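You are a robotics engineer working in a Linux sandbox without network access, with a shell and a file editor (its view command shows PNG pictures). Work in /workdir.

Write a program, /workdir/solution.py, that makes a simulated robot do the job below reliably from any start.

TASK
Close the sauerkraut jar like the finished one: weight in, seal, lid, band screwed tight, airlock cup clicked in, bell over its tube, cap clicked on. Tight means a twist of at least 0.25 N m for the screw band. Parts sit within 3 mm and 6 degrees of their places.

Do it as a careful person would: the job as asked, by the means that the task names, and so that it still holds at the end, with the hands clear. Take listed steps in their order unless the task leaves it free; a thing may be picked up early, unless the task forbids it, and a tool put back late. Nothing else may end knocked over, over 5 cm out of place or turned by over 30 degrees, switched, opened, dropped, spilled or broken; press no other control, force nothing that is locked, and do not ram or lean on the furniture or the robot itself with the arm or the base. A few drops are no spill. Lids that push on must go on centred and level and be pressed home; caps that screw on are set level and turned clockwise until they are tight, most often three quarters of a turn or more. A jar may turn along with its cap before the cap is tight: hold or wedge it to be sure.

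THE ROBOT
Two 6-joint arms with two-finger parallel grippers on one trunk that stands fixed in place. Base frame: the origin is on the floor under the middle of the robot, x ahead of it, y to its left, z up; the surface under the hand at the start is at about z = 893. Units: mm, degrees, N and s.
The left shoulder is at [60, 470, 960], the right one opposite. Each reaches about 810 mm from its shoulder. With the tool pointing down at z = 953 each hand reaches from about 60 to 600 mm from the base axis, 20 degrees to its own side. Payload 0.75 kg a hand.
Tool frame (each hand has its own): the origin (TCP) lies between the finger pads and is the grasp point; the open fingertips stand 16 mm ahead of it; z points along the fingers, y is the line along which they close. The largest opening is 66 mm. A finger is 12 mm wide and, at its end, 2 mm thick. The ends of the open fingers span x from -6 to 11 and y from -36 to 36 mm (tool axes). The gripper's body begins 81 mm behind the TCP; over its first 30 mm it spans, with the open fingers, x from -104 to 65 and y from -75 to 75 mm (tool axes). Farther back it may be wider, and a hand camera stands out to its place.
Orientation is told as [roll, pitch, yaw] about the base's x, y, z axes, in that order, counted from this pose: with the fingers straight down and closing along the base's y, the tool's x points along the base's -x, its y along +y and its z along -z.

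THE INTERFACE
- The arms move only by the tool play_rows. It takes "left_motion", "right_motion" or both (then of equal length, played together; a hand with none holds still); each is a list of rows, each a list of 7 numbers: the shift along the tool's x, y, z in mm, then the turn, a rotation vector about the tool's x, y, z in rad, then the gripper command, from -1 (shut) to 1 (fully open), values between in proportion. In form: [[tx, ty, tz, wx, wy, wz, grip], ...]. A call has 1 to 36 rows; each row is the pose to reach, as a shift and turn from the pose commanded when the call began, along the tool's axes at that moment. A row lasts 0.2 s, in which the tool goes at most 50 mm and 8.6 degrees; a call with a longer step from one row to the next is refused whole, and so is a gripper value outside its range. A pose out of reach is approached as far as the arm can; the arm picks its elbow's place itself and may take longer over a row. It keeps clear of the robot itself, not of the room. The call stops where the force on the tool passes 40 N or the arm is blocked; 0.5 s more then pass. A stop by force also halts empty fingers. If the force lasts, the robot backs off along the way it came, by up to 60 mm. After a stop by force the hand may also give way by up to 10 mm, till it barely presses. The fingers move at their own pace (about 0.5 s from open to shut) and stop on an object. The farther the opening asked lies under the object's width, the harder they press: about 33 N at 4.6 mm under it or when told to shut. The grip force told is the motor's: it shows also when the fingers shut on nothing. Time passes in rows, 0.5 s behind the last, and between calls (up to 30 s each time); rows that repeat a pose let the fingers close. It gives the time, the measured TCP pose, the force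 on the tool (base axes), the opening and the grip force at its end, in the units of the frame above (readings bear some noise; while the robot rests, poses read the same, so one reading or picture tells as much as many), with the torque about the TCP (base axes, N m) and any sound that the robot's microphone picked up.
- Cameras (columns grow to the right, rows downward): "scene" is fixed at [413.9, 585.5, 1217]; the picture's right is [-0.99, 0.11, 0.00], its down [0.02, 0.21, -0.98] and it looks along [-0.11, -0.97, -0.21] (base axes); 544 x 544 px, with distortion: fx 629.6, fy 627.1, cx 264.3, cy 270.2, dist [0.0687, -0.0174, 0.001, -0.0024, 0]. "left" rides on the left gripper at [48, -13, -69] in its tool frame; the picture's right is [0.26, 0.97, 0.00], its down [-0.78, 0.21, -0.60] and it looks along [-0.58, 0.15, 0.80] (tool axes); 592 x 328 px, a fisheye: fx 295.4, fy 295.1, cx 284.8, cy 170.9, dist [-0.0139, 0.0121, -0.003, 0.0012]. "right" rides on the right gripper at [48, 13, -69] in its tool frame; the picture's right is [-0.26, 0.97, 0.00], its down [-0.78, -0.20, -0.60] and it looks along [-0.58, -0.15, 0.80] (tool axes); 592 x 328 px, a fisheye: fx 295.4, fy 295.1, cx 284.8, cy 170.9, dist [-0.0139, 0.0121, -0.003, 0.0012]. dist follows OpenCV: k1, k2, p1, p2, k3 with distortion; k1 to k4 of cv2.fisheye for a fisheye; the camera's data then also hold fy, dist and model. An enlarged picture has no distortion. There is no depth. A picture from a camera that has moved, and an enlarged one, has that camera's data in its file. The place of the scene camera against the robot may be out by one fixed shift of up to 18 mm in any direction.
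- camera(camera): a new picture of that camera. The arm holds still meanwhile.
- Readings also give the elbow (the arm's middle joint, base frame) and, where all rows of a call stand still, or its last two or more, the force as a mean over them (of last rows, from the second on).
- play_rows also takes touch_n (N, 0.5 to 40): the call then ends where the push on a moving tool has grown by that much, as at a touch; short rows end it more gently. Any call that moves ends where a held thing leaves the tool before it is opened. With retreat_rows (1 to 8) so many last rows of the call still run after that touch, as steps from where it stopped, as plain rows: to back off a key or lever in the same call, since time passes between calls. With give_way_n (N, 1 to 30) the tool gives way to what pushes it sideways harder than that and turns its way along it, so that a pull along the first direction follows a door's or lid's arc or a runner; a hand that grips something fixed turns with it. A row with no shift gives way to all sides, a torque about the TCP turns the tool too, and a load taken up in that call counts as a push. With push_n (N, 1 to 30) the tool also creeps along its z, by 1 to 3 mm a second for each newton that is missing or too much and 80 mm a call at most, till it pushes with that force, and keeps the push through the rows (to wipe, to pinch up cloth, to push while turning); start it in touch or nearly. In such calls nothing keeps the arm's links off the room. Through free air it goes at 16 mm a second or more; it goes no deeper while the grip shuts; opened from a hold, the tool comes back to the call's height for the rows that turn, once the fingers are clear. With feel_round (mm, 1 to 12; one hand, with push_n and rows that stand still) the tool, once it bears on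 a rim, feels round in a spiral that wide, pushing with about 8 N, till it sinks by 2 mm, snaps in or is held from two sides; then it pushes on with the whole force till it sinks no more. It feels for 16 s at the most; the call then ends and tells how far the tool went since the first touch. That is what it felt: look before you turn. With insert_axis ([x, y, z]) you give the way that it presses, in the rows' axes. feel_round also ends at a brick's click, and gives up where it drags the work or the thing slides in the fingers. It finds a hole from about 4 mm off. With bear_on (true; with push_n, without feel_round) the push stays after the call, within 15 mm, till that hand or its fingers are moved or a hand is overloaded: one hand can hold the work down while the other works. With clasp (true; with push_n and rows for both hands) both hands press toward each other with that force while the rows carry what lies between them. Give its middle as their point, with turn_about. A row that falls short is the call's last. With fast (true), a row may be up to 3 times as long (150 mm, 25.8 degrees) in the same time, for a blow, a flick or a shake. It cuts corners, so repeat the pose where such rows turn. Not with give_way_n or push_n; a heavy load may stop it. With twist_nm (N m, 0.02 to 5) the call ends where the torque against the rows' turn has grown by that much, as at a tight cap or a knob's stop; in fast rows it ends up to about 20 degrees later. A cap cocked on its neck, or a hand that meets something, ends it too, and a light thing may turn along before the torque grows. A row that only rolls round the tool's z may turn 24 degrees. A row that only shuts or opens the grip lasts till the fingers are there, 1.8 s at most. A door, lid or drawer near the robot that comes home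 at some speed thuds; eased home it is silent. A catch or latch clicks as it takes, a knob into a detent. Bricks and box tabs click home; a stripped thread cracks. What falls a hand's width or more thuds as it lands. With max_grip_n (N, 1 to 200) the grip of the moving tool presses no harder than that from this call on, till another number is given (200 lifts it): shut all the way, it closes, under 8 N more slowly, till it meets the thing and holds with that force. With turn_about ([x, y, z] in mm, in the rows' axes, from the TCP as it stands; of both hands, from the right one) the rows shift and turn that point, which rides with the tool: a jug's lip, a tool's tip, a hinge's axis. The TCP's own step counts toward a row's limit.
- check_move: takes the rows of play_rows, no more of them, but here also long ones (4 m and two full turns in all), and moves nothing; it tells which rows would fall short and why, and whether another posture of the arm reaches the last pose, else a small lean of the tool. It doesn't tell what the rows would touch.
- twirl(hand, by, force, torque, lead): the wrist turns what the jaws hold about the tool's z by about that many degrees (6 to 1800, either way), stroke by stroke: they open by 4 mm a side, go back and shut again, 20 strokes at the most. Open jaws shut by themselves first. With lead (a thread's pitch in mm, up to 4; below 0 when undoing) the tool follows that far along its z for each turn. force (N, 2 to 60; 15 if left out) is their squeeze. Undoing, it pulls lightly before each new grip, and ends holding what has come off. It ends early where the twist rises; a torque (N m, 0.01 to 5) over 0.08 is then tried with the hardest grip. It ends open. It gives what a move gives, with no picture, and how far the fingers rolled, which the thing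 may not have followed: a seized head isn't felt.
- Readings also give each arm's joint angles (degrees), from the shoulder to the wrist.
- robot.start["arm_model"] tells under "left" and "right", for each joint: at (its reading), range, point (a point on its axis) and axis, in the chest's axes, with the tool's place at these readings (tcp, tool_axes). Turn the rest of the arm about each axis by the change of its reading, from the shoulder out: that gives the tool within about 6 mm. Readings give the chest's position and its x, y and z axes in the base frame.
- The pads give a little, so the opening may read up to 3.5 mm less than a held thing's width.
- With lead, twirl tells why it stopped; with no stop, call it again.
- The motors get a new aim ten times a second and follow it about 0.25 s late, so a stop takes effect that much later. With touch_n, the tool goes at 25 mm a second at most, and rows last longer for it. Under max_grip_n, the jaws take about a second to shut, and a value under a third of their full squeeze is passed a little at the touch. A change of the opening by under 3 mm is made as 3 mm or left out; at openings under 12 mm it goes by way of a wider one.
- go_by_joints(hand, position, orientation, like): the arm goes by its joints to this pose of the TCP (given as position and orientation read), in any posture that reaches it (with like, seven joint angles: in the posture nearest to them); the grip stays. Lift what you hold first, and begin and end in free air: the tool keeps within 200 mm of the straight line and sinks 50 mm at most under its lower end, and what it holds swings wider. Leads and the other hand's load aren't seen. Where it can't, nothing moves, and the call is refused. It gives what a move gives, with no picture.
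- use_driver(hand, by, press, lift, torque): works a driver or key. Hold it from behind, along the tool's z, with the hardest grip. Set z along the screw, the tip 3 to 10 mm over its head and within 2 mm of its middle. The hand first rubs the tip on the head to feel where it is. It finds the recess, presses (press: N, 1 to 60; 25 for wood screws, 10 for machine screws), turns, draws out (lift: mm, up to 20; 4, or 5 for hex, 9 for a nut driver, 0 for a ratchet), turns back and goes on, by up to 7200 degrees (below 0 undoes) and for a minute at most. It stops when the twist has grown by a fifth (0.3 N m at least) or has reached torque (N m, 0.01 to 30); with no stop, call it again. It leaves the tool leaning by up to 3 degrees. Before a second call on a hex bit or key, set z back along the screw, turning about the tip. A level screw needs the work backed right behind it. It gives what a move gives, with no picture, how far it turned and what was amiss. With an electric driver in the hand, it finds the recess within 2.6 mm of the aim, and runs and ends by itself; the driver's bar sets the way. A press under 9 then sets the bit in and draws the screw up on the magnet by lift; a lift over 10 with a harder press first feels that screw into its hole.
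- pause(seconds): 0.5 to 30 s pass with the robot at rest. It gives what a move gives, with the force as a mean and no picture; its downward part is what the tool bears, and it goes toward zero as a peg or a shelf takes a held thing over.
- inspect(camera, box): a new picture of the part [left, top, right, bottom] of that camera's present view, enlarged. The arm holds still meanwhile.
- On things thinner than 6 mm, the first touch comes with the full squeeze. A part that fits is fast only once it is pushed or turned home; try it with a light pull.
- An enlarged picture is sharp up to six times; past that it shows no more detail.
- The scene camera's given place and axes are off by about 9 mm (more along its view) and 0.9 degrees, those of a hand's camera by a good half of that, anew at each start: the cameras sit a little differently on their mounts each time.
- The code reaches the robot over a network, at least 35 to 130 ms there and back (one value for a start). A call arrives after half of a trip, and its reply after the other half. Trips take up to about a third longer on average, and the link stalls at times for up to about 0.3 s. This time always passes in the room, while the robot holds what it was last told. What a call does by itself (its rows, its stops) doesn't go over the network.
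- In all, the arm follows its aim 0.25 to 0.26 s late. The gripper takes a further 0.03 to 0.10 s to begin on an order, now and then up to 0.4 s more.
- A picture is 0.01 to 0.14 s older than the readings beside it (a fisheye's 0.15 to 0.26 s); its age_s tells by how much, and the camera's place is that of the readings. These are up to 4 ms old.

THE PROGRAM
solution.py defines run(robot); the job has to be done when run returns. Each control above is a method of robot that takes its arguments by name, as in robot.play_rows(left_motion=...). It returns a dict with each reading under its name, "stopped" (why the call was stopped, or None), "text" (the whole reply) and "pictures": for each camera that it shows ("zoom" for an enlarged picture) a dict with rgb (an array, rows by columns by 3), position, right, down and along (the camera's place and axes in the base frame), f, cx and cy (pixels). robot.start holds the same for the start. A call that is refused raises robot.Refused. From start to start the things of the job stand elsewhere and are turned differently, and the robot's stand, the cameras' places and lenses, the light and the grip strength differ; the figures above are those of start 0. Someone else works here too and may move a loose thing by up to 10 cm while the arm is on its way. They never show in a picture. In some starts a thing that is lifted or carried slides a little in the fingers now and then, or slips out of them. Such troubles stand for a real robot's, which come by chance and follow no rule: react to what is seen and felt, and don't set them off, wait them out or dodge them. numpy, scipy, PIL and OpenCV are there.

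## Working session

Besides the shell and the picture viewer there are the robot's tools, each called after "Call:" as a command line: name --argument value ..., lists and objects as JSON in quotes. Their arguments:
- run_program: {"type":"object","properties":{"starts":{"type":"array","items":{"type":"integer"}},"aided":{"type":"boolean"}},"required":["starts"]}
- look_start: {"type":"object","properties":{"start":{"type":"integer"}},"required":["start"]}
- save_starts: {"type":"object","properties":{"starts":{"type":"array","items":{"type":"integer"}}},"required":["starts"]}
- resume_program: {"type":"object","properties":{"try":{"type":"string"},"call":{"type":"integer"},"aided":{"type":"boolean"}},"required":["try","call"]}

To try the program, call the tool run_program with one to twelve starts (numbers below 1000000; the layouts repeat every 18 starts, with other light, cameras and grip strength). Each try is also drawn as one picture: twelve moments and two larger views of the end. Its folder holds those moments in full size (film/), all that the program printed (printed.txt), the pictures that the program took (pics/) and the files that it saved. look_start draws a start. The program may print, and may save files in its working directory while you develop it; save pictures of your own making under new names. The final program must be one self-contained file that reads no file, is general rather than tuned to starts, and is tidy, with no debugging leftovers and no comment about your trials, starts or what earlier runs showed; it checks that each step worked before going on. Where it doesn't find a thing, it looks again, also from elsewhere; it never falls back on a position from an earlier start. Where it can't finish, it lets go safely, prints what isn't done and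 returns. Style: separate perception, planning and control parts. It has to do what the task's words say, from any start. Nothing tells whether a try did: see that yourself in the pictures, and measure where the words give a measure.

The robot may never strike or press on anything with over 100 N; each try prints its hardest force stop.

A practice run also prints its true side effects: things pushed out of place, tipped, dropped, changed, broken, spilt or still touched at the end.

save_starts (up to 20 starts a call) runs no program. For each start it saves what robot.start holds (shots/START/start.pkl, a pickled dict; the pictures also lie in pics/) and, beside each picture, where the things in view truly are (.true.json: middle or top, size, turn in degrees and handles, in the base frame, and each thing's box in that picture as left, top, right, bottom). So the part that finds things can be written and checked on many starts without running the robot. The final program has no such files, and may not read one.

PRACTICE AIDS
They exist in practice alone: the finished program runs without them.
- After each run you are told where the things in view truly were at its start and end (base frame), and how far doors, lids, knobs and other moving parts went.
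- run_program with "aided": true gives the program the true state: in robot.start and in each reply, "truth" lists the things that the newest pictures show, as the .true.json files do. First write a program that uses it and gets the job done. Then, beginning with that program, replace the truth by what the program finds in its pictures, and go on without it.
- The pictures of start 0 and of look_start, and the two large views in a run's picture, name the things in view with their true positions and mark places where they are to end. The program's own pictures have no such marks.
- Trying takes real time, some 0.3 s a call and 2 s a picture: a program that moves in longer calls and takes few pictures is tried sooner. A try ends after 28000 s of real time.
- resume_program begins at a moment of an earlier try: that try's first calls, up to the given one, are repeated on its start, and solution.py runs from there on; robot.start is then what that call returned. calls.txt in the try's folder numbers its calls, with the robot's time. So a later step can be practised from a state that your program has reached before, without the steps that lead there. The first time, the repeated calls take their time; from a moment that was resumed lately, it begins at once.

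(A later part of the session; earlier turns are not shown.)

Call:
run_program --starts '[3]' --aided true

```text
start 3: the program crashed; ended at 0 s after 0 calls; force stops 0; side effects: none; picture: runs/003_start3/film.png
truly, at the start (base frame, mm): sauerkraut jar middle [422.0, 113.0, 955.0], turned -100.0 degrees; pickle weight middle [326.0, 250.0, 906.0], turned -129.0 degrees; jar seal middle [331.0, 138.0, 898.0], turned -113.0 degrees; airlock lid middle [383.0, -54.0, 904.0], turned -52.0 degrees; airlock bell middle [478.0, -59.0, 908.0], turned 94.0 degrees; screw band middle [441.0, 209.0, 902.0], turned -158.0 degrees; airlock cup middle [660.0, 183.0, 910.0], turned -98.0 degrees; dust cap middle [427.0, 27.0, 899.0], turned 156.0 degrees; waffle iron lid middle [470.0, -248.0, 982.0], turned to -0.0 degrees (shut 0.0, open 100.0); waffle iron dial middle [528.0, -162.0, 929.0], turned to 0.0 degrees (shut 0.0, open 90.0); airlock stand middle [532.0, 210.0, 903.0], turned -180.0 degrees; waffle iron middle [470.0, -265.0, 929.0], turned -180.0 degrees; finished kraut jar middle [620.0, 70.0, 992.0], turned -135.0 degrees; batter jug middle [634.0, -59.0, 943.0], turned 110.0 degrees
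truly, at the end (base frame, mm): sauerkraut jar middle [422.0, 113.0, 955.0], turned -100.0 degrees; pickle weight middle [326.0, 250.0, 906.0], turned -129.0 degrees; jar seal middle [331.0, 138.0, 898.0], turned -113.0 degrees; airlock lid middle [383.0, -54.0, 904.0], turned -52.0 degrees; airlock bell middle [478.0, -59.0, 908.0], turned 94.0 degrees; screw band middle [441.0, 209.0, 902.0], turned -158.0 degrees; airlock cup middle [660.0, 183.0, 910.0], turned -98.0 degrees; dust cap middle [427.0, 27.0, 899.0], turned 156.0 degrees; waffle iron lid middle [470.0, -248.0, 982.0], turned to -0.0 degrees (shut 0.0, open 100.0); waffle iron dial middle [528.0, -162.0, 929.0], turned to 0.0 degrees (shut 0.0, open 90.0); airlock stand middle [532.0, 210.0, 903.0], turned -180.0 degrees; waffle iron middle [470.0, -265.0, 929.0], turned -180.0 degrees; finished kraut jar middle [620.0, 70.0, 992.0], turned -135.0 degrees; batter jug middle [634.0, -59.0, 943.0], turned 110.0 degrees
truly, parts that move: waffle iron lid turns from 0 (shut) to 100 (open) degrees: -0 at the start, -0 to -0 on the way, -0 at the end; waffle iron dial turns from 0 (shut) to 90 (open) degrees: 0 at the start, 0 to 0 on the way, 0 at the end
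aut jar', 'centre': [422.0, 113.0, 955.0], 'size': [70.0, 70.0, 125.0], 'yaw': -100.0, 'tilt': 0, 'foot_top_z': [893.0, 1018.0]}, {'name': 'pickle weight', 'centre': [326.0, 250.0, 906.0], 'size': [41.0, 41.0, 26.0], 'yaw': -129.0, 'tilt': 0, 'foot_top_z': [893.0, 919.0]}, {'name': 'jar seal', 'centre': [331.0, 138.0, 898.0], 'size': [54.0, 54.0, 10.0], 'yaw': -113.0, 'tilt': 0, 'foot_top_z': [893.0, 902.0]}, {'name': 'airlock lid', 'centre': [383.0, -54.0, 904.0], 'size': [54.0, 54.0, 22.0], 'yaw': -52.0, 'tilt': 0, 'foot_top_z': [893.0, 915.0]}, {'name': 'airlock bell', 'centre': [478.0, -59.0, 908.0], 'size': [21.0, 21.0, 31.0], 'yaw': 94.0, 'tilt': 0, 'foot_top_z': [893.0, 924.0]}, {'name': 'screw band', 'centre': [441.0, 209.0, 902.0], 'size': [62.0, 62.0, 19.0], 'yaw': -158.0, 'tilt': 0, 'foot_top_z': [893.0, 912.0]}, {'name': 'airlock cup', 'centre': [660.0, 183.0, 910.0], 'size': [34.0, 34.0, 65.0], 'yaw': -98.0, 'tilt': 90, 'foot_top_z': [886.0, 934.0]}, {'name': 'dust cap', 'centre': [427.0, 27.0, 899.0], 'size': [40.0, 40.0, 12.0], 'yaw': 156.0, 'tilt': 0, 'foot_top_z': [893.0, 905.0]}, {'name': 'waffle iron lid', 'centre': [470.0, -248.0, 982.0], 'handles': [[470.0, -130.0, 981.0]], 'moves': 'turns', 'axis': [1.0, 0.0, 0.0], 'pivot': [470.0, -348.0, 963.0], 'now': -0.0, 'shut_open': [0.0, 100.0]}, {'name': 'waffle iron dial', 'centre': [528.0, -162.0, 929.0], 'handles': [[528.0, -162.0, 929.0]], 'moves': 'turns', 'axis': [0.0, -1.0, 0.0], 'pivot': [528.0, -170.0, 929.0], 'now': 0.0, 'shut_open': [0.0, 90.0]}, {'name': 'airlock stand', 'centre': [532.0, 210.0, 903.0], 'size': [48.0, 48.0, 21.0], 'yaw': -180.0, 'tilt': 0, 'foot_top_z': [893.0, 914.0]}, {'name': 'waffle iron', 'centre': [470.0, -265.0, 929.0], 'size': [216.0, 189.0, 72.0], 'yaw': -180.0, 'tilt':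 0, 'foot_top_z': [893.0, 965.0]}, {'name': 'finished kraut jar', 'centre': [620.0, 70.0, 992.0], 'size': [70.0, 70.0, 197.0], 'yaw': -135.0, 'tilt': 0, 'foot_top_z': [893.0, 1090.0]}, {'name': 'batter jug', 'centre': [634.0, -59.0, 943.0], 'size': [145.0, 112.0, 100.0], 'yaw': 110.0, 'tilt': 0, 'foot_top_z': [893.0, 993.0], 'handles': [[612.0, 2.0, 950.0]]}]}
Traceback (most recent call last):
  File "solution.py", line 13, in run
    b=t['box']
      ~^^^^^^^
KeyError: 'box'
```

```bash
cd /workdir; ls -R runs/003_start3; head -c 1500 runs/003_start3/printed.txt
```

```text
runs/003_start3:
film
film.png
pics
printed.txt
solution.py

runs/003_start3/film:
00_0s.png
01_0s.png
02_0s.png
03_0s.png
04_0s.png
05_0s.png
06_0s.png
07_0s.png
08_0s.png
09_0s.png
10_0s.png
11_0s.png

runs/003_start3/pics:
000_left.json
000_left.png
000_right.json
000_right.png
000_scene.json
000_scene.png
['shots', 'solution.py', 'v', 'tab.py', 'pics', 'start0', 'runs']
{'stopped': None, 'time_s': 0.0, 'left_position': [284.1, 211.1, 1146.3], 'left_orientation': [0.6, 0.6, -0.1], 'left_contact_force': [-0.2, 0.3, -0.4], 'left_wrist_torque': [-0.02, -0.01, -0.02], 'left_grip_width': 65.9, 'left_finger_force': 0.1, 'left_joint angles': [49.1, -0.4, 0.0, 73.8, 0.1, 107.4, 49.0], 'left_elbow': [98.1, 426.1, 1260.0], 'right_position': [279.3, -73.5, 1145.5], 'right_orientation': [-0.8, 0.4, 0.3], 'right_contact_force': [-0.3, 0.0, 0.1], 'right_wrist_torque': [0.0, -0.02, -0.01], 'right_grip_width': 65.9, 'right_finger_force': 0.0, 'right_joint angles': [61.0, 28.9, 0.0, 30.8, 0.0, 121.2, 60.7], 'right_elbow': [154.8, -298.2, 1193.9], 'chest position': [0.1, 0.1, 960.0], 'chest axes': [[1.0, 0.0, 0.0], [0.0, 1.0, 0.0], [0.0, 0.0, 1.0]], 'truth': [{'name': 'sauerkraut jar', 'centre': [422.0, 113.0, 955.0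], 'size': [70.0, 70.0, 125.0], 'yaw': -100.0, 'tilt': 0, 'foot_top_z': [893.0, 1018.0]}, {'name': 'pickle 
```

```bash
cd /workdir; cat > solution.py <<'E'
import numpy as np, os, sys, time
def proj(p,X):
    d=np.array(X)-p['position']; x,y,z=d@p['right'],d@p['down'],d@p['along']
    return p['cx']+p['f']*x/z,p['cy']+p['f']*y/z
def run(robot):
    things=robot.start['truth']
    p=robot.start['pictures']['scene']
    for t in things:
        if t['name'] in ["sauerkraut jar","pickle weight","jar seal","airlock lid","screw band","airlock cup","airlock bell","dust cap","airlock stand","finished kraut jar"]:
            cs=[t['centre']]
            if t['name']=='finished kraut jar': cs=[t['centre'][:2]+[1060],t['centre'][:2]+[1010]]
            if t['name']=='sauerkraut jar': cs=[t['centre'][:2]+[1000],t['centre'][:2]+[920]]
            for c in cs:
                cx,cy=proj(p,c); h=45
                box=[int(max(0,cx-h)),int(max(0,cy-h)),int(min(544,cx+h)),int(min(544,cy+h))]
                t0=time.time()
                try:
                    r=robot.inspect(camera='scene',box=box)
                    print(t['name'],box,time.time()-t0,r['text'],{k:(v if k!='rgb' else v.shape) for k,v in r['pictures']['zoom'].items()})
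                except Exception as e: print(e)
E
```

```text
(no output)
```

Call:
run_program --starts '[3,2]' --aided true

```text
start 3: the program ran to its end; ended at 1 s after 12 calls; force stops 0; side effects: none; picture: runs/004_start3/film.png
truly, at the start (base frame, mm): sauerkraut jar middle [422.0, 113.0, 955.0], turned -100.0 degrees; pickle weight middle [326.0, 250.0, 906.0], turned -129.0 degrees; jar seal middle [331.0, 138.0, 898.0], turned -113.0 degrees; airlock lid middle [383.0, -54.0, 904.0], turned -52.0 degrees; airlock bell middle [478.0, -59.0, 908.0], turned 94.0 degrees; screw band middle [441.0, 209.0, 902.0], turned -158.0 degrees; airlock cup middle [660.0, 183.0, 910.0], turned -98.0 degrees; dust cap middle [427.0, 27.0, 899.0], turned 156.0 degrees; waffle iron lid middle [470.0, -248.0, 982.0], turned to -0.0 degrees (shut 0.0, open 100.0); waffle iron dial middle [528.0, -162.0, 929.0], turned to 0.0 degrees (shut 0.0, open 90.0); airlock stand middle [532.0, 210.0, 903.0], turned -180.0 degrees; waffle iron middle [470.0, -265.0, 929.0], turned -180.0 degrees; finished kraut jar middle [620.0, 70.0, 992.0], turned -135.0 degrees; batter jug middle [634.0, -59.0, 943.0], turned 110.0 degrees
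truly, at the end (base frame, mm): sauerkraut jar middle [422.0, 113.0, 955.0], turned -100.0 degrees; pickle weight middle [326.0, 250.0, 906.0], turned -129.0 degrees; jar seal middle [331.0, 138.0, 898.0], turned -113.0 degrees; airlock lid middle [383.0, -54.0, 904.0], turned -52.0 degrees; airlock bell middle [478.0, -59.0, 908.0], turned 94.0 degrees; screw band middle [441.0, 209.0, 902.0], turned -158.0 degrees; airlock cup middle [660.0, 183.0, 910.0], turned -98.0 degrees; dust cap middle [427.0, 27.0, 899.0], turned 156.0 degrees; waffle iron lid middle [470.0, -248.0, 982.0], turned to -0.0 degrees (shut 0.0, open 100.0); waffle iron dial middle [528.0, -162.0, 929.0], turned to 0.0 degrees (shut 0.0, open 90.0); airlock stand middle [532.0, 210.0, 903.0], turned -180.0 degrees; waffle iron middle [470.0, -265.0, 929.0], turned -180.0 degrees; finished kraut jar middle [620.0, 70.0, 992.0], turned -135.0 degrees; batter jug middle [634.0, -59.0, 943.0], turned 110.0 degrees
truly, parts that move: waffle iron lid turns from 0 (shut) to 100 (open) degrees: -0 at the start, -0 to -0 on the way, -0 at the end; waffle iron dial turns from 0 (shut) to 90 (open) degrees: 0 at the start, 0 to 0 on the way, 0 at the end
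irlock bell [243, 259, 333, 349] 0.43151330947875977 6.03 times; it has an f, cx and cy of its own {'position': array([-234.6,  470.6, 1322.5]), 'right': array([-0.5675, -0.8234,  0.    ]), 'down': array([-0.3135,  0.2161, -0.9247]), 'along': array([ 0.7614, -0.5248, -0.3807]), 'f': 4470.6, 'cx': 129.0, 'cy': 67.6, 'age_s': 0.102, 'rgb': (544, 544, 3)}
screw band [65, 335, 155, 425] 0.4305603504180908 6.05 times; it has an f, cx and cy of its own {'position': array([-234.6,  470.6, 1322.5]), 'right': array([-0.5675, -0.8234,  0.    ]), 'down': array([-0.3135,  0.2161, -0.9247]), 'along': array([ 0.7614, -0.5248, -0.3807]), 'f': 4482.8, 'cx': 1198.0, 'cy': -390.4, 'age_s': 0.092, 'rgb': (544, 544, 3)}
airlock cup [16, 254, 106, 344] 0.41230177879333496 6.05 times; it has an f, cx and cy of its own {'position': array([-234.6,  470.6, 1322.5]), 'right': array([-0.5675, -0.8234,  0.    ]), 'down': array([-0.3135,  0.2161, -0.9247]), 'along': array([ 0.7614, -0.5248, -0.3807]), 'f': 4482.8, 'cx': 1491.2, 'cy': 98.2, 'age_s': 0.082, 'rgb': (544, 544, 3)}
dust cap [210, 298, 300, 388] 0.4156224727630615 6.03 times; it has an f, cx and cy of its own {'position': array([-234.6,  470.6, 1322.5]), 'right': array([-0.5675, -0.8234,  0.    ]), 'down': array([-0.3135,  0.2161, -0.9247]), 'along': array([ 0.7614, -0.5248, -0.3807]), 'f': 4474.6, 'cx': 328.0, 'cy': -168.5, 'age_s': 0.071, 'rgb': (544, 544, 3)}
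airlock stand [33, 302, 123, 392] 0.4558262825012207 6.05 times; it has an f, cx and cy of its own {'position': array([-234.6,  470.6, 1322.5]), 'right': array([-0.5675, -0.8234,  0.    ]), 'down': array([-0.3135,  0.2161, -0.9247]), 'along': array([ 0.7614, -0.5248, -0.3807]), 'f': 4482.8, 'cx': 1389.3, 'cy': -191.2, 'age_s': 0.094, 'rgb': (544, 544, 3)}
finished kraut jar [99, 138, 189, 228] 0.4698672294616699 6.03 times; it has an f, cx and cy of its own {'position': array([-234.6,  470.6, 1322.5]), 'right': array([-0.5675, -0.8234,  0.    ]), 'down': array([-0.3135,  0.2161, -0.9247]), 'along': array([ 0.7614, -0.5248, -0.3807]), 'f': 4474.6, 'cx': 994.5, 'cy': 798.5, 'age_s': 0.084, 'rgb': (544, 544, 3)}
finished kraut jar [101, 175, 191, 265] 0.47483038902282715 6.03 times; it has an f, cx and cy of its own {'position': array([-234.6,  470.6, 1322.5]), 'right': array([-0.5675, -0.8234,  0.    ]), 'down': array([-0.3135,  0.2161, -0.9247]), 'along': array([ 0.7614, -0.5248, -0.3807]), 'f': 4470.6, 'cx': 982.4, 'cy': 575.3, 'age_s': 0.074, 'rgb': (544, 544, 3)}

start 2: the program ran to its end; ended at 1 s after 12 calls; force stops 0; side effects: none; picture: runs/004_start2/film.png
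truly, at the start (base frame, mm): sauerkraut jar middle [474.0, 123.0, 955.0], turned -103.0 degrees; pickle weight middle [414.0, 32.0, 906.0], turned 76.0 degrees; jar seal middle [445.0, -48.0, 898.0], turned -55.0 degrees; airlock lid middle [629.0, -13.0, 904.0], turned 102.0 degrees; airlock bell middle [347.0, 107.0, 908.0], turned 0.0 degrees; screw band middle [370.0, 182.0, 902.0], turned -134.0 degrees; airlock cup middle [578.0, 337.0, 910.0], turned -103.0 degrees; dust cap middle [499.0, 21.0, 899.0], turned -137.0 degrees; airlock stand middle [440.0, 242.0, 903.0], turned -135.0 degrees; finished kraut jar middle [601.0, 205.0, 992.0], turned -90.0 degrees
truly, at the end (base frame, mm): sauerkraut jar middle [474.0, 123.0, 955.0], turned -103.0 degrees; pickle weight middle [414.0, 32.0, 906.0], turned 76.0 degrees; jar seal middle [445.0, -48.0, 898.0], turned -55.0 degrees; airlock lid middle [629.0, -13.0, 904.0], turned 102.0 degrees; airlock bell middle [347.0, 107.0, 908.0], turned 0.0 degrees; screw band middle [370.0, 182.0, 902.0], turned -134.0 degrees; airlock cup middle [578.0, 337.0, 910.0], turned -103.0 degrees; dust cap middle [499.0, 21.0, 899.0], turned -137.0 degrees; airlock stand middle [440.0, 242.0, 903.0], turned -135.0 degrees; finished kraut jar middle [601.0, 205.0, 992.0], turned -90.0 degrees
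bell [172, 356, 262, 446] 0.4439277648925781 6.06 times; it has an f, cx and cy of its own {'position': array([ 339. , -675. , 1207.4]), 'right': array([ 0.9967, -0.0812,  0.    ]), 'down': array([-0.0145, -0.1781, -0.9839]), 'along': array([ 0.0799,  0.9806, -0.1787]), 'f': 4199.3, 'cx': 556.9, 'cy': -519.9, 'age_s': 0.048, 'rgb': (544, 544, 3)}
screw band [189, 339, 279, 429] 0.4598510265350342 6.06 times; it has an f, cx and cy of its own {'position': array([ 339. , -675. , 1207.4]), 'right': array([ 0.9967, -0.0812,  0.    ]), 'down': array([-0.0145, -0.1781, -0.9839]), 'along': array([ 0.0799,  0.9806, -0.1787]), 'f': 4199.3, 'cx': 454.9, 'cy': -417.6, 'age_s': 0.041, 'rgb': (544, 544, 3)}
airlock cup [320, 296, 410, 386] 0.5125257968902588 6.03 times; it has an f, cx and cy of its own {'position': array([ 339. , -675. , 1207.4]), 'right': array([ 0.9967, -0.0812,  0.    ]), 'down': array([-0.0145, -0.1781, -0.9839]), 'along': array([ 0.0799,  0.9806, -0.1787]), 'f': 4183.9, 'cx': -334.9, 'cy': -156.0, 'age_s': 0.035, 'rgb': (544, 544, 3)}
dust cap [314, 388, 404, 478] 0.47255825996398926 6.06 times; it has an f, cx and cy of its own {'position': array([ 339. , -675. , 1207.4]), 'right': array([ 0.9967, -0.0812,  0.    ]), 'down': array([-0.0145, -0.1781, -0.9839]), 'along': array([ 0.0799,  0.9806, -0.1787]), 'f': 4203.2, 'cx': -300.3, 'cy': -713.0, 'age_s': 0.028, 'rgb': (544, 544, 3)}
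airlock stand [238, 322, 328, 412] 0.5023610591888428 6.05 times; it has an f, cx and cy of its own {'position': array([ 339. , -675. , 1207.4]), 'right': array([ 0.9967, -0.0812,  0.    ]), 'down': array([-0.0145, -0.1781, -0.9839]), 'along': array([ 0.0799,  0.9806, -0.1787]), 'f': 4191.6, 'cx': 158.9, 'cy': -314.0, 'age_s': 0.022, 'rgb': (544, 544, 3)}
finished kraut jar [363, 213, 453, 303] 0.5539724826812744 6.03 times; it has an f, cx and cy of its own {'position': array([ 339. , -675. , 1207.4]), 'right': array([ 0.9967, -0.0812,  0.    ]), 'down': array([-0.0145, -0.1781, -0.9839]), 'along': array([ 0.0799,  0.9806, -0.1787]), 'f': 4180.1, 'cx': -592.7, 'cy': 345.8, 'age_s': 0.026, 'rgb': (544, 544, 3)}
finished kraut jar [362, 250, 452, 340] 0.5017101764678955 6.03 times; it has an f, cx and cy of its own {'position': array([ 339. , -675. , 1207.4]), 'right': array([ 0.9967, -0.0812,  0.    ]), 'down': array([-0.0145, -0.1781, -0.9839]), 'along': array([ 0.0799,  0.9806, -0.1787]), 'f': 4180.1, 'cx': -586.4, 'cy': 122.3, 'age_s': 0.042, 'rgb': (544, 544, 3)}
```

```bash
cd /workdir; cat > mont.py <<'E'
import sys,cv2,numpy as np
def mont(ims,out,cols=4,w=None):
    ims=[cv2.imread(f) if isinstance(f,str) else f for f in ims]
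    if w: ims=[cv2.resize(i,(w,int(i.shape[0]*w/i.shape[1])),interpolation=cv2.INTER_AREA if w<i.shape[1] else cv2.INTER_CUBIC) for i in ims]
    H=max(i.shape[0] for i in ims); W=max(i.shape[1] for i in ims)
    n=len(ims); rows=(n+cols-1)//cols
    M=np.zeros((rows*H,min(cols,n)*W,3),np.uint8)
    for k,i in enumerate(ims):
        M[k//cols*H:k//cols*H+i.shape[0],k%cols*W:k%cols*W+i.shape[1]]=i
    cv2.imwrite(out,M)
if __name__=='__main__':
    import os
    fs=sys.argv[4:]
    ims=[]
    for f in fs:
        i=cv2.imread(f); cv2.putText(i,os.path.basename(f)[:-4],(4,16),0,0.55,(255,0,255),2); ims.append(i)
    mont(ims,sys.argv[1],int(sys.argv[2]),int(sys.argv[3]) or None)
E
ls runs/004_start3/pics; python3 mont.py v/a.png 4 450 runs/004_start3/pics/*zoom.png;python3 mont.py v/b.png 4 450 runs/004_start2/pics/*zoom.png
```

```text
000_left.json
000_left.png
000_right.json
000_right.png
000_scene.json
000_scene.png
001_zoom.json
001_zoom.png
002_zoom.json
002_zoom.png
003_zoom.json
003_zoom.png
004_zoom.json
004_zoom.png
005_zoom.json
005_zoom.png
006_zoom.json
006_zoom.png
007_zoom.json
007_zoom.png
008_zoom.json
008_zoom.png
009_zoom.json
009_zoom.png
010_zoom.json
010_zoom.png
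011_zoom.json
011_zoom.png
012_zoom.json
012_zoom.png
```

View /workdir/v/a.png

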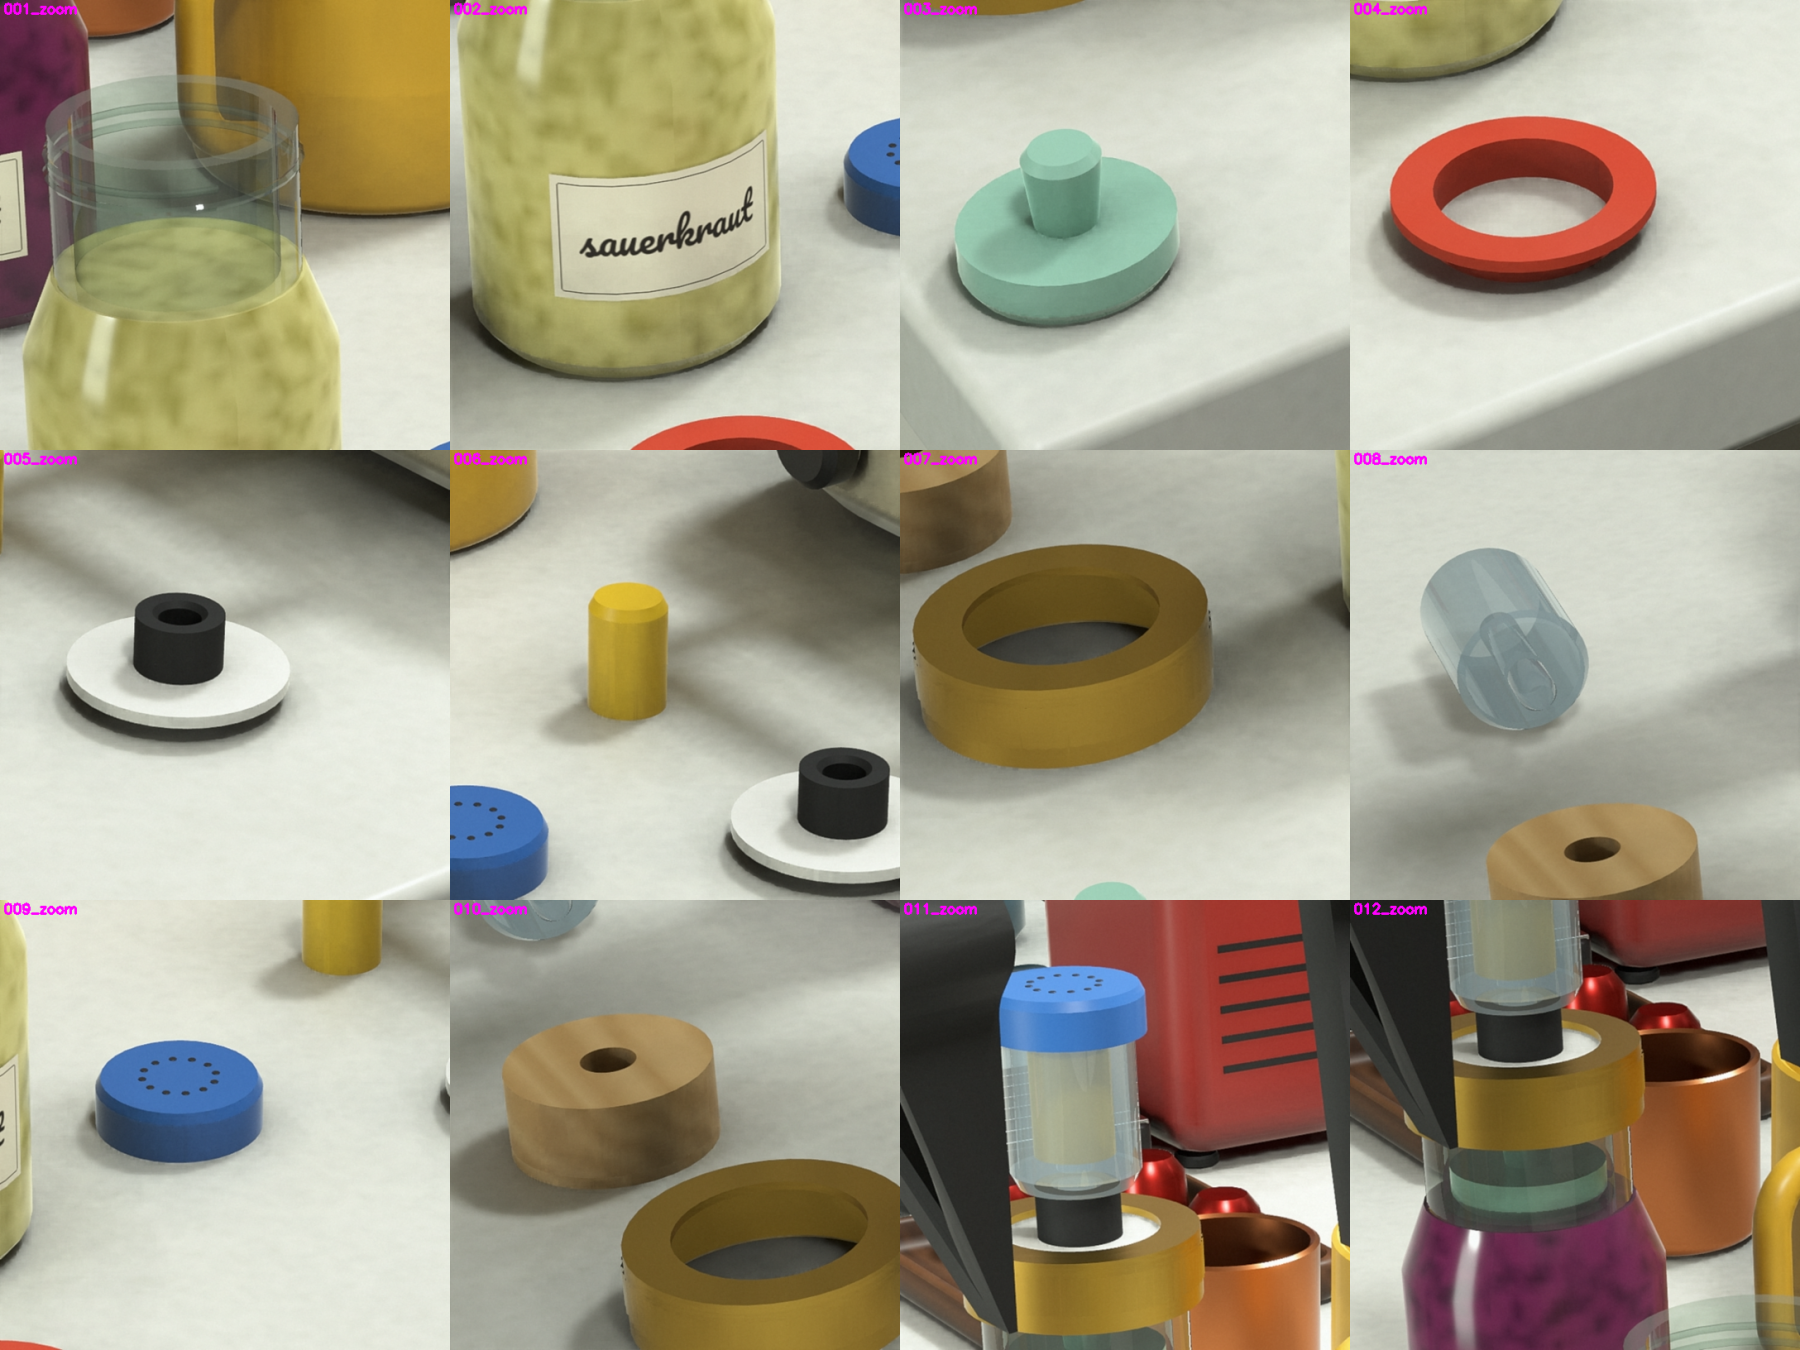

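View /workdir/v/b.png

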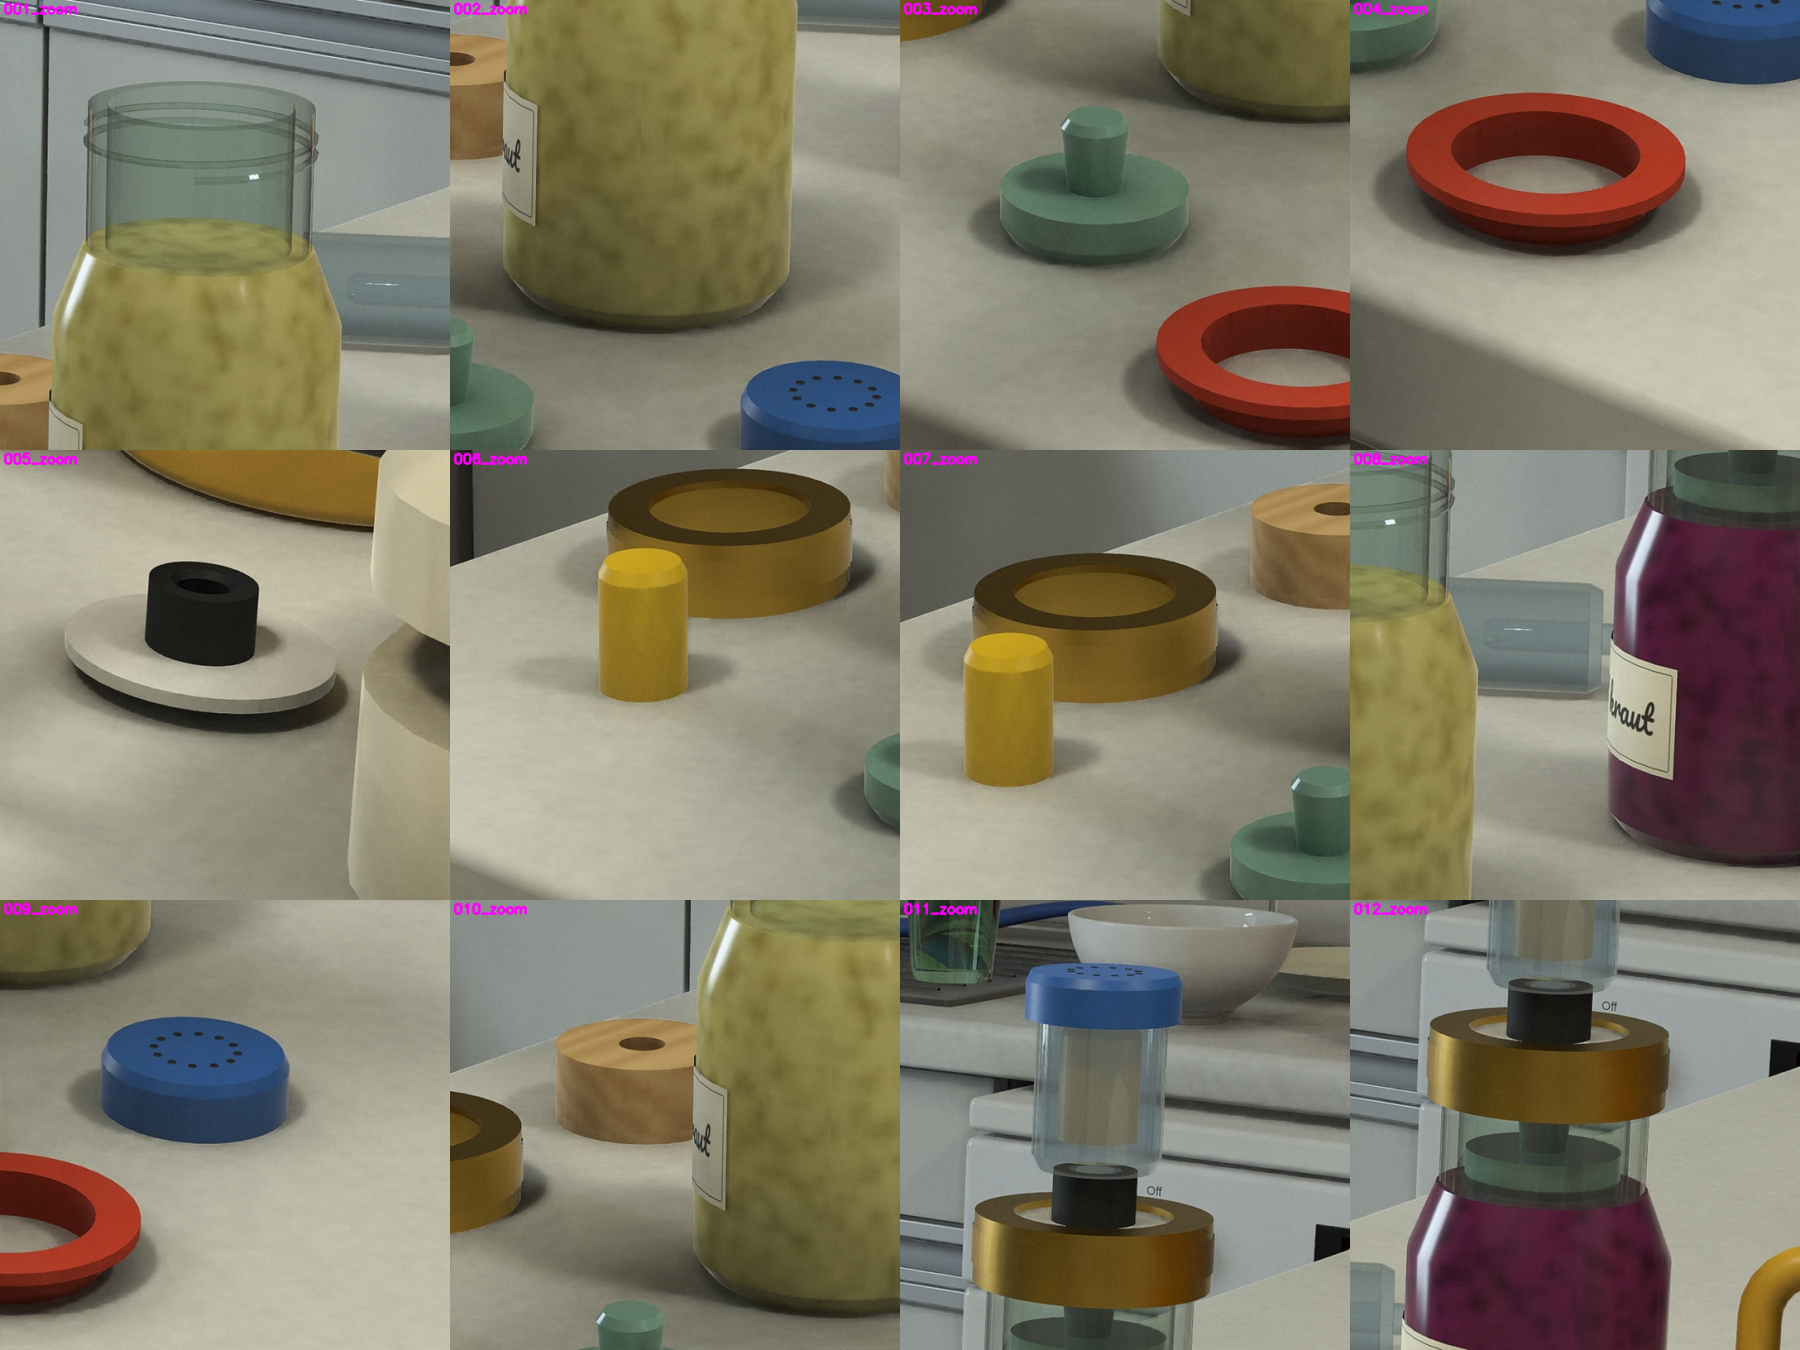

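```bash
cd /workdir; mkdir -p lib; cat > lib/dev.py <<'E'
import numpy as np, time, pickle
from scipy.spatial.transform import Rotation as Rot
R0=np.diag([-1.,1,-1])
def ori2R(o): return Rot.from_euler('xyz',o,degrees=True).as_matrix()@R0
def R2ori(R): return Rot.from_matrix(R@R0.T).as_euler('xyz',degrees=True)
def proj(p,X):
    d=np.array(X,float)-p['position']; x,y,z=d@p['right'],d@p['down'],d@p['along']
    if p.get('model')=='fisheye':
        r=np.hypot(x,y); th=np.arctan2(r,z); k=p['dist']
        td=th*(1+k[0]*th**2+k[1]*th**4+k[2]*th**6+k[3]*th**8)
        return p['cx']+p['f']*td*x/r,p['cy']+p['fy']*td*y/r
    return p['cx']+p['f']*x/z,p['cy']+p['f']*y/z
class Dev:
    def __init__(s,robot):
        s.r=robot; s.last=robot.start; s.grip={'left':1,'right':1}; s.log=[]; s.truth={}
        s.note(robot.start,'start')
    def note(s,r,tag):
        s.log.append((tag,r))
        for t in r.get('truth',[]) or []: s.truth[t['name']]=t
        if 'left_position' in r: s.last=r
    def call(s,name,tag='',**kw):
        t=time.time(); r=getattr(s.r,name)(**kw); r['wall']=time.time()-t; r['kw']=kw; s.note(r,tag or name); return r
    def pose(s,h): return np.array(s.last[h+'_position']),ori2R(s.last[h+'_orientation'])
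    def move(s,h,p=None,R=None,g=None,step=30,ang=7,hold=0,tag='',**kw):
        p0,Rc=s.pose(h)
        d=np.zeros(3) if p is None else Rc.T@(np.array(p)-p0)
        w=np.zeros(3) if R is None else Rot.from_matrix(Rc.T@R).as_rotvec()
        return s.rel(h,d,w,g,step,ang,hold,tag,**kw)
    def rel(s,h,d,w=(0,0,0),g=None,step=30,ang=7,hold=0,tag='',**kw):
        d=np.array(d,float);w=np.array(w,float)
        if g is not None: s.grip[h]=g
        n=int(max(1,np.ceil(np.linalg.norm(d)/step),np.ceil(np.degrees(np.linalg.norm(w))/ang)))
        rows=[[*(d*k/n),*(w*k/n),s.grip[h]] for k in range(1,n+1)]
        rows+= [rows[-1]]*hold
        r=s.call('play_rows',tag,**{h+'_motion':[[float(x) for x in r] for r in rows]},**kw)
        print(tag,h,'d',d.round(1),'->',r[h+'_position'],r[h+'_orientation'],'F',r[h+'_contact_force'],'w',r[h+'_grip_width'],r[h+'_finger_force'],r['stopped'],'%.1fs'%r['wall'],list(r['pictures']))
        return r
    def zoom(s,cam,box,tag=''):
        return s.call('inspect',tag,camera=cam,box=[int(b) for b in box])
    def save(s): pickle.dump(s.log,open('log.pkl','wb'))
E
cat > solution.py <<'E'
import sys; sys.path.insert(0,'/workdir/lib')
from dev import *
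def run(robot):
    D=Dev(robot); T=D.truth
    c=np.array(T['jar seal']['centre'])
    r=D.move('left',[c[0]-20,c[1],1000],R0,hold=2)
    print(r['text']); print([k for k in r])
    r=D.move('left',[c[0]-20,c[1],1000],R0,hold=2)
    r=D.move('left',[c[0]-20,c[1],1000],R0,hold=2)
    r=D.move('left',[c[0]-20,c[1],950],R0,hold=2)
    r=D.move('left',[c[0]-20,c[1],950],R0,hold=2)
    r=D.call('camera',camera='left'); print(r['text'],r['wall'],list(r))
    for box in ([0,0,592,328],[150,0,450,250],[220,20,370,170],[160,50,260,150]):
        r=D.zoom('left',box); print(r['text'],r['wall'],{k:(v if k!='rgb' else v.shape) for k,v in r['pictures']['zoom'].items()})
    for g in (0.5,0,-0.5,-1):
        r=D.rel('left',[0,0,0],g=g,hold=3)
        r=D.zoom('left',[150,0,450,250])
    r=D.call('check_move',left_motion=[[0,0,0,0,1.57,0,1]]); print(r['text'])
    for k in range(8): D.rel('left',[1,0,0],hold=1)
    for k in range(8): D.rel('left',[-1,0,0],hold=1)
    D.save()
E
```

```text
(no output)
```

Call:
run_program --starts '[3]' --aided true

```text
start 3: the program ran to its end; ended at 30 s after 35 calls; force stops 0; side effects: none; picture: runs/005_start3/film.png
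truly, at the start (base frame, mm): sauerkraut jar middle [422.0, 113.0, 955.0], turned -100.0 degrees; pickle weight middle [326.0, 250.0, 906.0], turned -129.0 degrees; jar seal middle [331.0, 138.0, 898.0], turned -113.0 degrees; airlock lid middle [383.0, -54.0, 904.0], turned -52.0 degrees; airlock bell middle [478.0, -59.0, 908.0], turned 94.0 degrees; screw band middle [441.0, 209.0, 902.0], turned -158.0 degrees; airlock cup middle [660.0, 183.0, 910.0], turned -98.0 degrees; dust cap middle [427.0, 27.0, 899.0], turned 156.0 degrees; waffle iron lid middle [470.0, -248.0, 982.0], turned to -0.0 degrees (shut 0.0, open 100.0); waffle iron dial middle [528.0, -162.0, 929.0], turned to 0.0 degrees (shut 0.0, open 90.0); airlock stand middle [532.0, 210.0, 903.0], turned -180.0 degrees; waffle iron middle [470.0, -265.0, 929.0], turned -180.0 degrees; finished kraut jar middle [620.0, 70.0, 992.0], turned -135.0 degrees; batter jug middle [634.0, -59.0, 943.0], turned 110.0 degrees
truly, at the end (base frame, mm): sauerkraut jar middle [422.0, 113.0, 955.0], turned -100.0 degrees; pickle weight middle [326.0, 250.0, 906.0], turned -129.0 degrees; jar seal middle [331.0, 138.0, 898.0], turned -113.0 degrees; airlock lid middle [383.0, -54.0, 904.0], turned -52.0 degrees; airlock bell middle [478.0, -59.0, 908.0], turned 94.0 degrees; screw band middle [441.0, 209.0, 902.0], turned -158.0 degrees; airlock cup middle [660.0, 183.0, 910.0], turned -98.0 degrees; dust cap middle [427.0, 27.0, 899.0], turned 156.0 degrees; airlock stand middle [532.0, 210.0, 903.0], turned -180.0 degrees; waffle iron lid middle [470.0, -248.0, 982.0], turned to -0.0 degrees (shut 0.0, open 100.0); top baking drawer middle [540.0, 56.0, 743.0], slid to 0.0 (shut 0.0, open 392.0); finished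 kraut jar middle [620.0, 70.0, 992.0], turned -135.0 degrees; waffle iron dial middle [528.0, -162.0, 929.0], turned to 0.0 degrees (shut 0.0, open 90.0); waffle iron middle [470.0, -265.0, 929.0], turned -180.0 degrees; batter jug middle [634.0, -59.0, 943.0], turned 110.0 degrees
truly, parts that move: waffle iron lid turns from 0 (shut) to 100 (open) degrees: -0 at the start, -0 to -0 on the way, -0 at the end; waffle iron dial turns from 0 (shut) to 90 (open) degrees: 0 at the start, 0 to 0 on the way, 0 at the end; top baking drawer slides from 0 (shut) to 392 (open) mm: 0 at the start, 0 to 0 on the way, 0 at the end
.7761, 0.2039, 0.5967]), 'along': array([ 0.5774,  0.151 , -0.8024]), 'f': 1492.2, 'cx': 717.8, 'cy': 696.8, 'age_s': 0.209, 'rgb': (592, 592, 3)}
 left d [0. 0. 0.] -> [310.2, 138.2, 949.3] [0.1, 0.0, -0.1] F [1.5, -0.6, 2.9] w 49.9 0.1 None 0.7s []
 left d [0. 0. 0.] -> [310.1, 138.5, 948.2] [0.2, 0.1, -0.1] F [-1.0, 1.1, 2.5] w 33.0 0.1 None 0.8s []
 left d [0. 0. 0.] -> [311.0, 138.4, 947.7] [0.2, -0.1, -0.1] F [2.4, -3.1, 3.7] w 16.0 0.1 None 0.8s []
 left d [0. 0. 0.] -> [311.0, 138.6, 947.5] [0.3, -0.2, 0.0] F [-1.4, 2.1, 0.2] w 0.0 25.2 None 0.7s []
left hand would fall short: row 1 (row 1: joint 5 at its end (1 is at the shoulder); short by 1.0 mm and 22.0 degrees; no clear posture reaches the last pose from here; it does with the tool turned by [0.0, 0.0, 15.0] degrees about the base axes)
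 left d [1. 0. 0.] -> [310.6, 138.4, 947.4] [0.3, -0.1, 0.0] F [-0.8, 1.6, 0.9] w 0.0 25.3 None 0.5s []
 left d [1. 0. 0.] -> [309.9, 138.0, 947.6] [0.3, -0.1, 0.0] F [0.9, 0.1, 0.8] w 0.0 24.9 None 0.5s []
 left d [1. 0. 0.] -> [309.2, 138.8, 946.7] [0.5, 0.0, 0.0] F [2.9, -2.9, 1.1] w 0.0 25.2 None 0.7s []
 left d [1. 0. 0.] -> [308.5, 138.4, 946.3] [0.5, 0.0, 0.0] F [3.5, -3.5, 1.5] w 0.0 25.0 None 0.4s []
 left d [1. 0. 0.] -> [307.1, 138.5, 945.5] [0.7, 0.1, 0.0] F [3.5, -3.9, 1.4] w 0.0 24.7 None 0.5s []
 left d [1. 0. 0.] -> [305.2, 138.3, 944.5] [0.8, 0.2, 0.0] F [4.0, -5.7, 0.5] w 0.0 25.0 None 0.5s []
 left d [1. 0. 0.] -> [305.1, 138.4, 944.4] [0.8, 0.2, -0.1] F [4.7, -5.2, 1.3] w 0.0 24.9 None 0.4s []
 left d [1. 0. 0.] -> [304.1, 138.4, 944.0] [0.9, 0.3, 0.0] F [3.7, -5.0, 1.3] w 0.0 25.0 None 0.4s []
 left d [-1.  0.  0.] -> [304.0, 138.5, 943.9] [0.9, 0.3, -0.1] F [4.5, -5.7, 0.9] w 0.0 24.7 None 0.7s []
 left d [-1.  0.  0.] -> [304.0, 138.5, 943.9] [0.9, 0.3, -0.1] F [1.1, -1.5, -0.5] w 0.0 25.3 None 0.5s []
 left d [-1.  0.  0.] -> [304.0, 138.5, 944.0] [0.9, 0.3, -0.1] F [-0.4, 0.4, -0.7] w 0.0 25.2 None 0.5s []
 left d [-1.  0.  0.] -> [304.0, 138.5, 944.0] [0.9, 0.3, -0.2] F [1.0, -2.5, -0.2] w 0.0 25.6 None 0.5s []
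 left d [-1.  0.  0.] -> [304.6, 138.8, 944.1] [0.9, 0.3, -0.2] F [-1.5, 1.9, -1.3] w 0.0 25.2 None 0.5s []
 left d [-1.  0.  0.] -> [305.6, 139.5, 944.4] [0.9, 0.3, -0.1] F [-2.0, 1.4, -0.3] w 0.0 25.0 None 0.5s []
 left d [-1.  0.  0.] -> [306.4, 139.9, 944.1] [0.9, 0.3, -0.1] F [-3.9, 4.5, -2.5] w 0.0 25.0 None 0.7s []
 left d [-1.  0.  0.] -> [308.4, 139.4, 945.7] [0.7, 0.1, -0.1] F [-5.4, 6.7, -2.1] w 0.0 25.0 None 0.5s []
```

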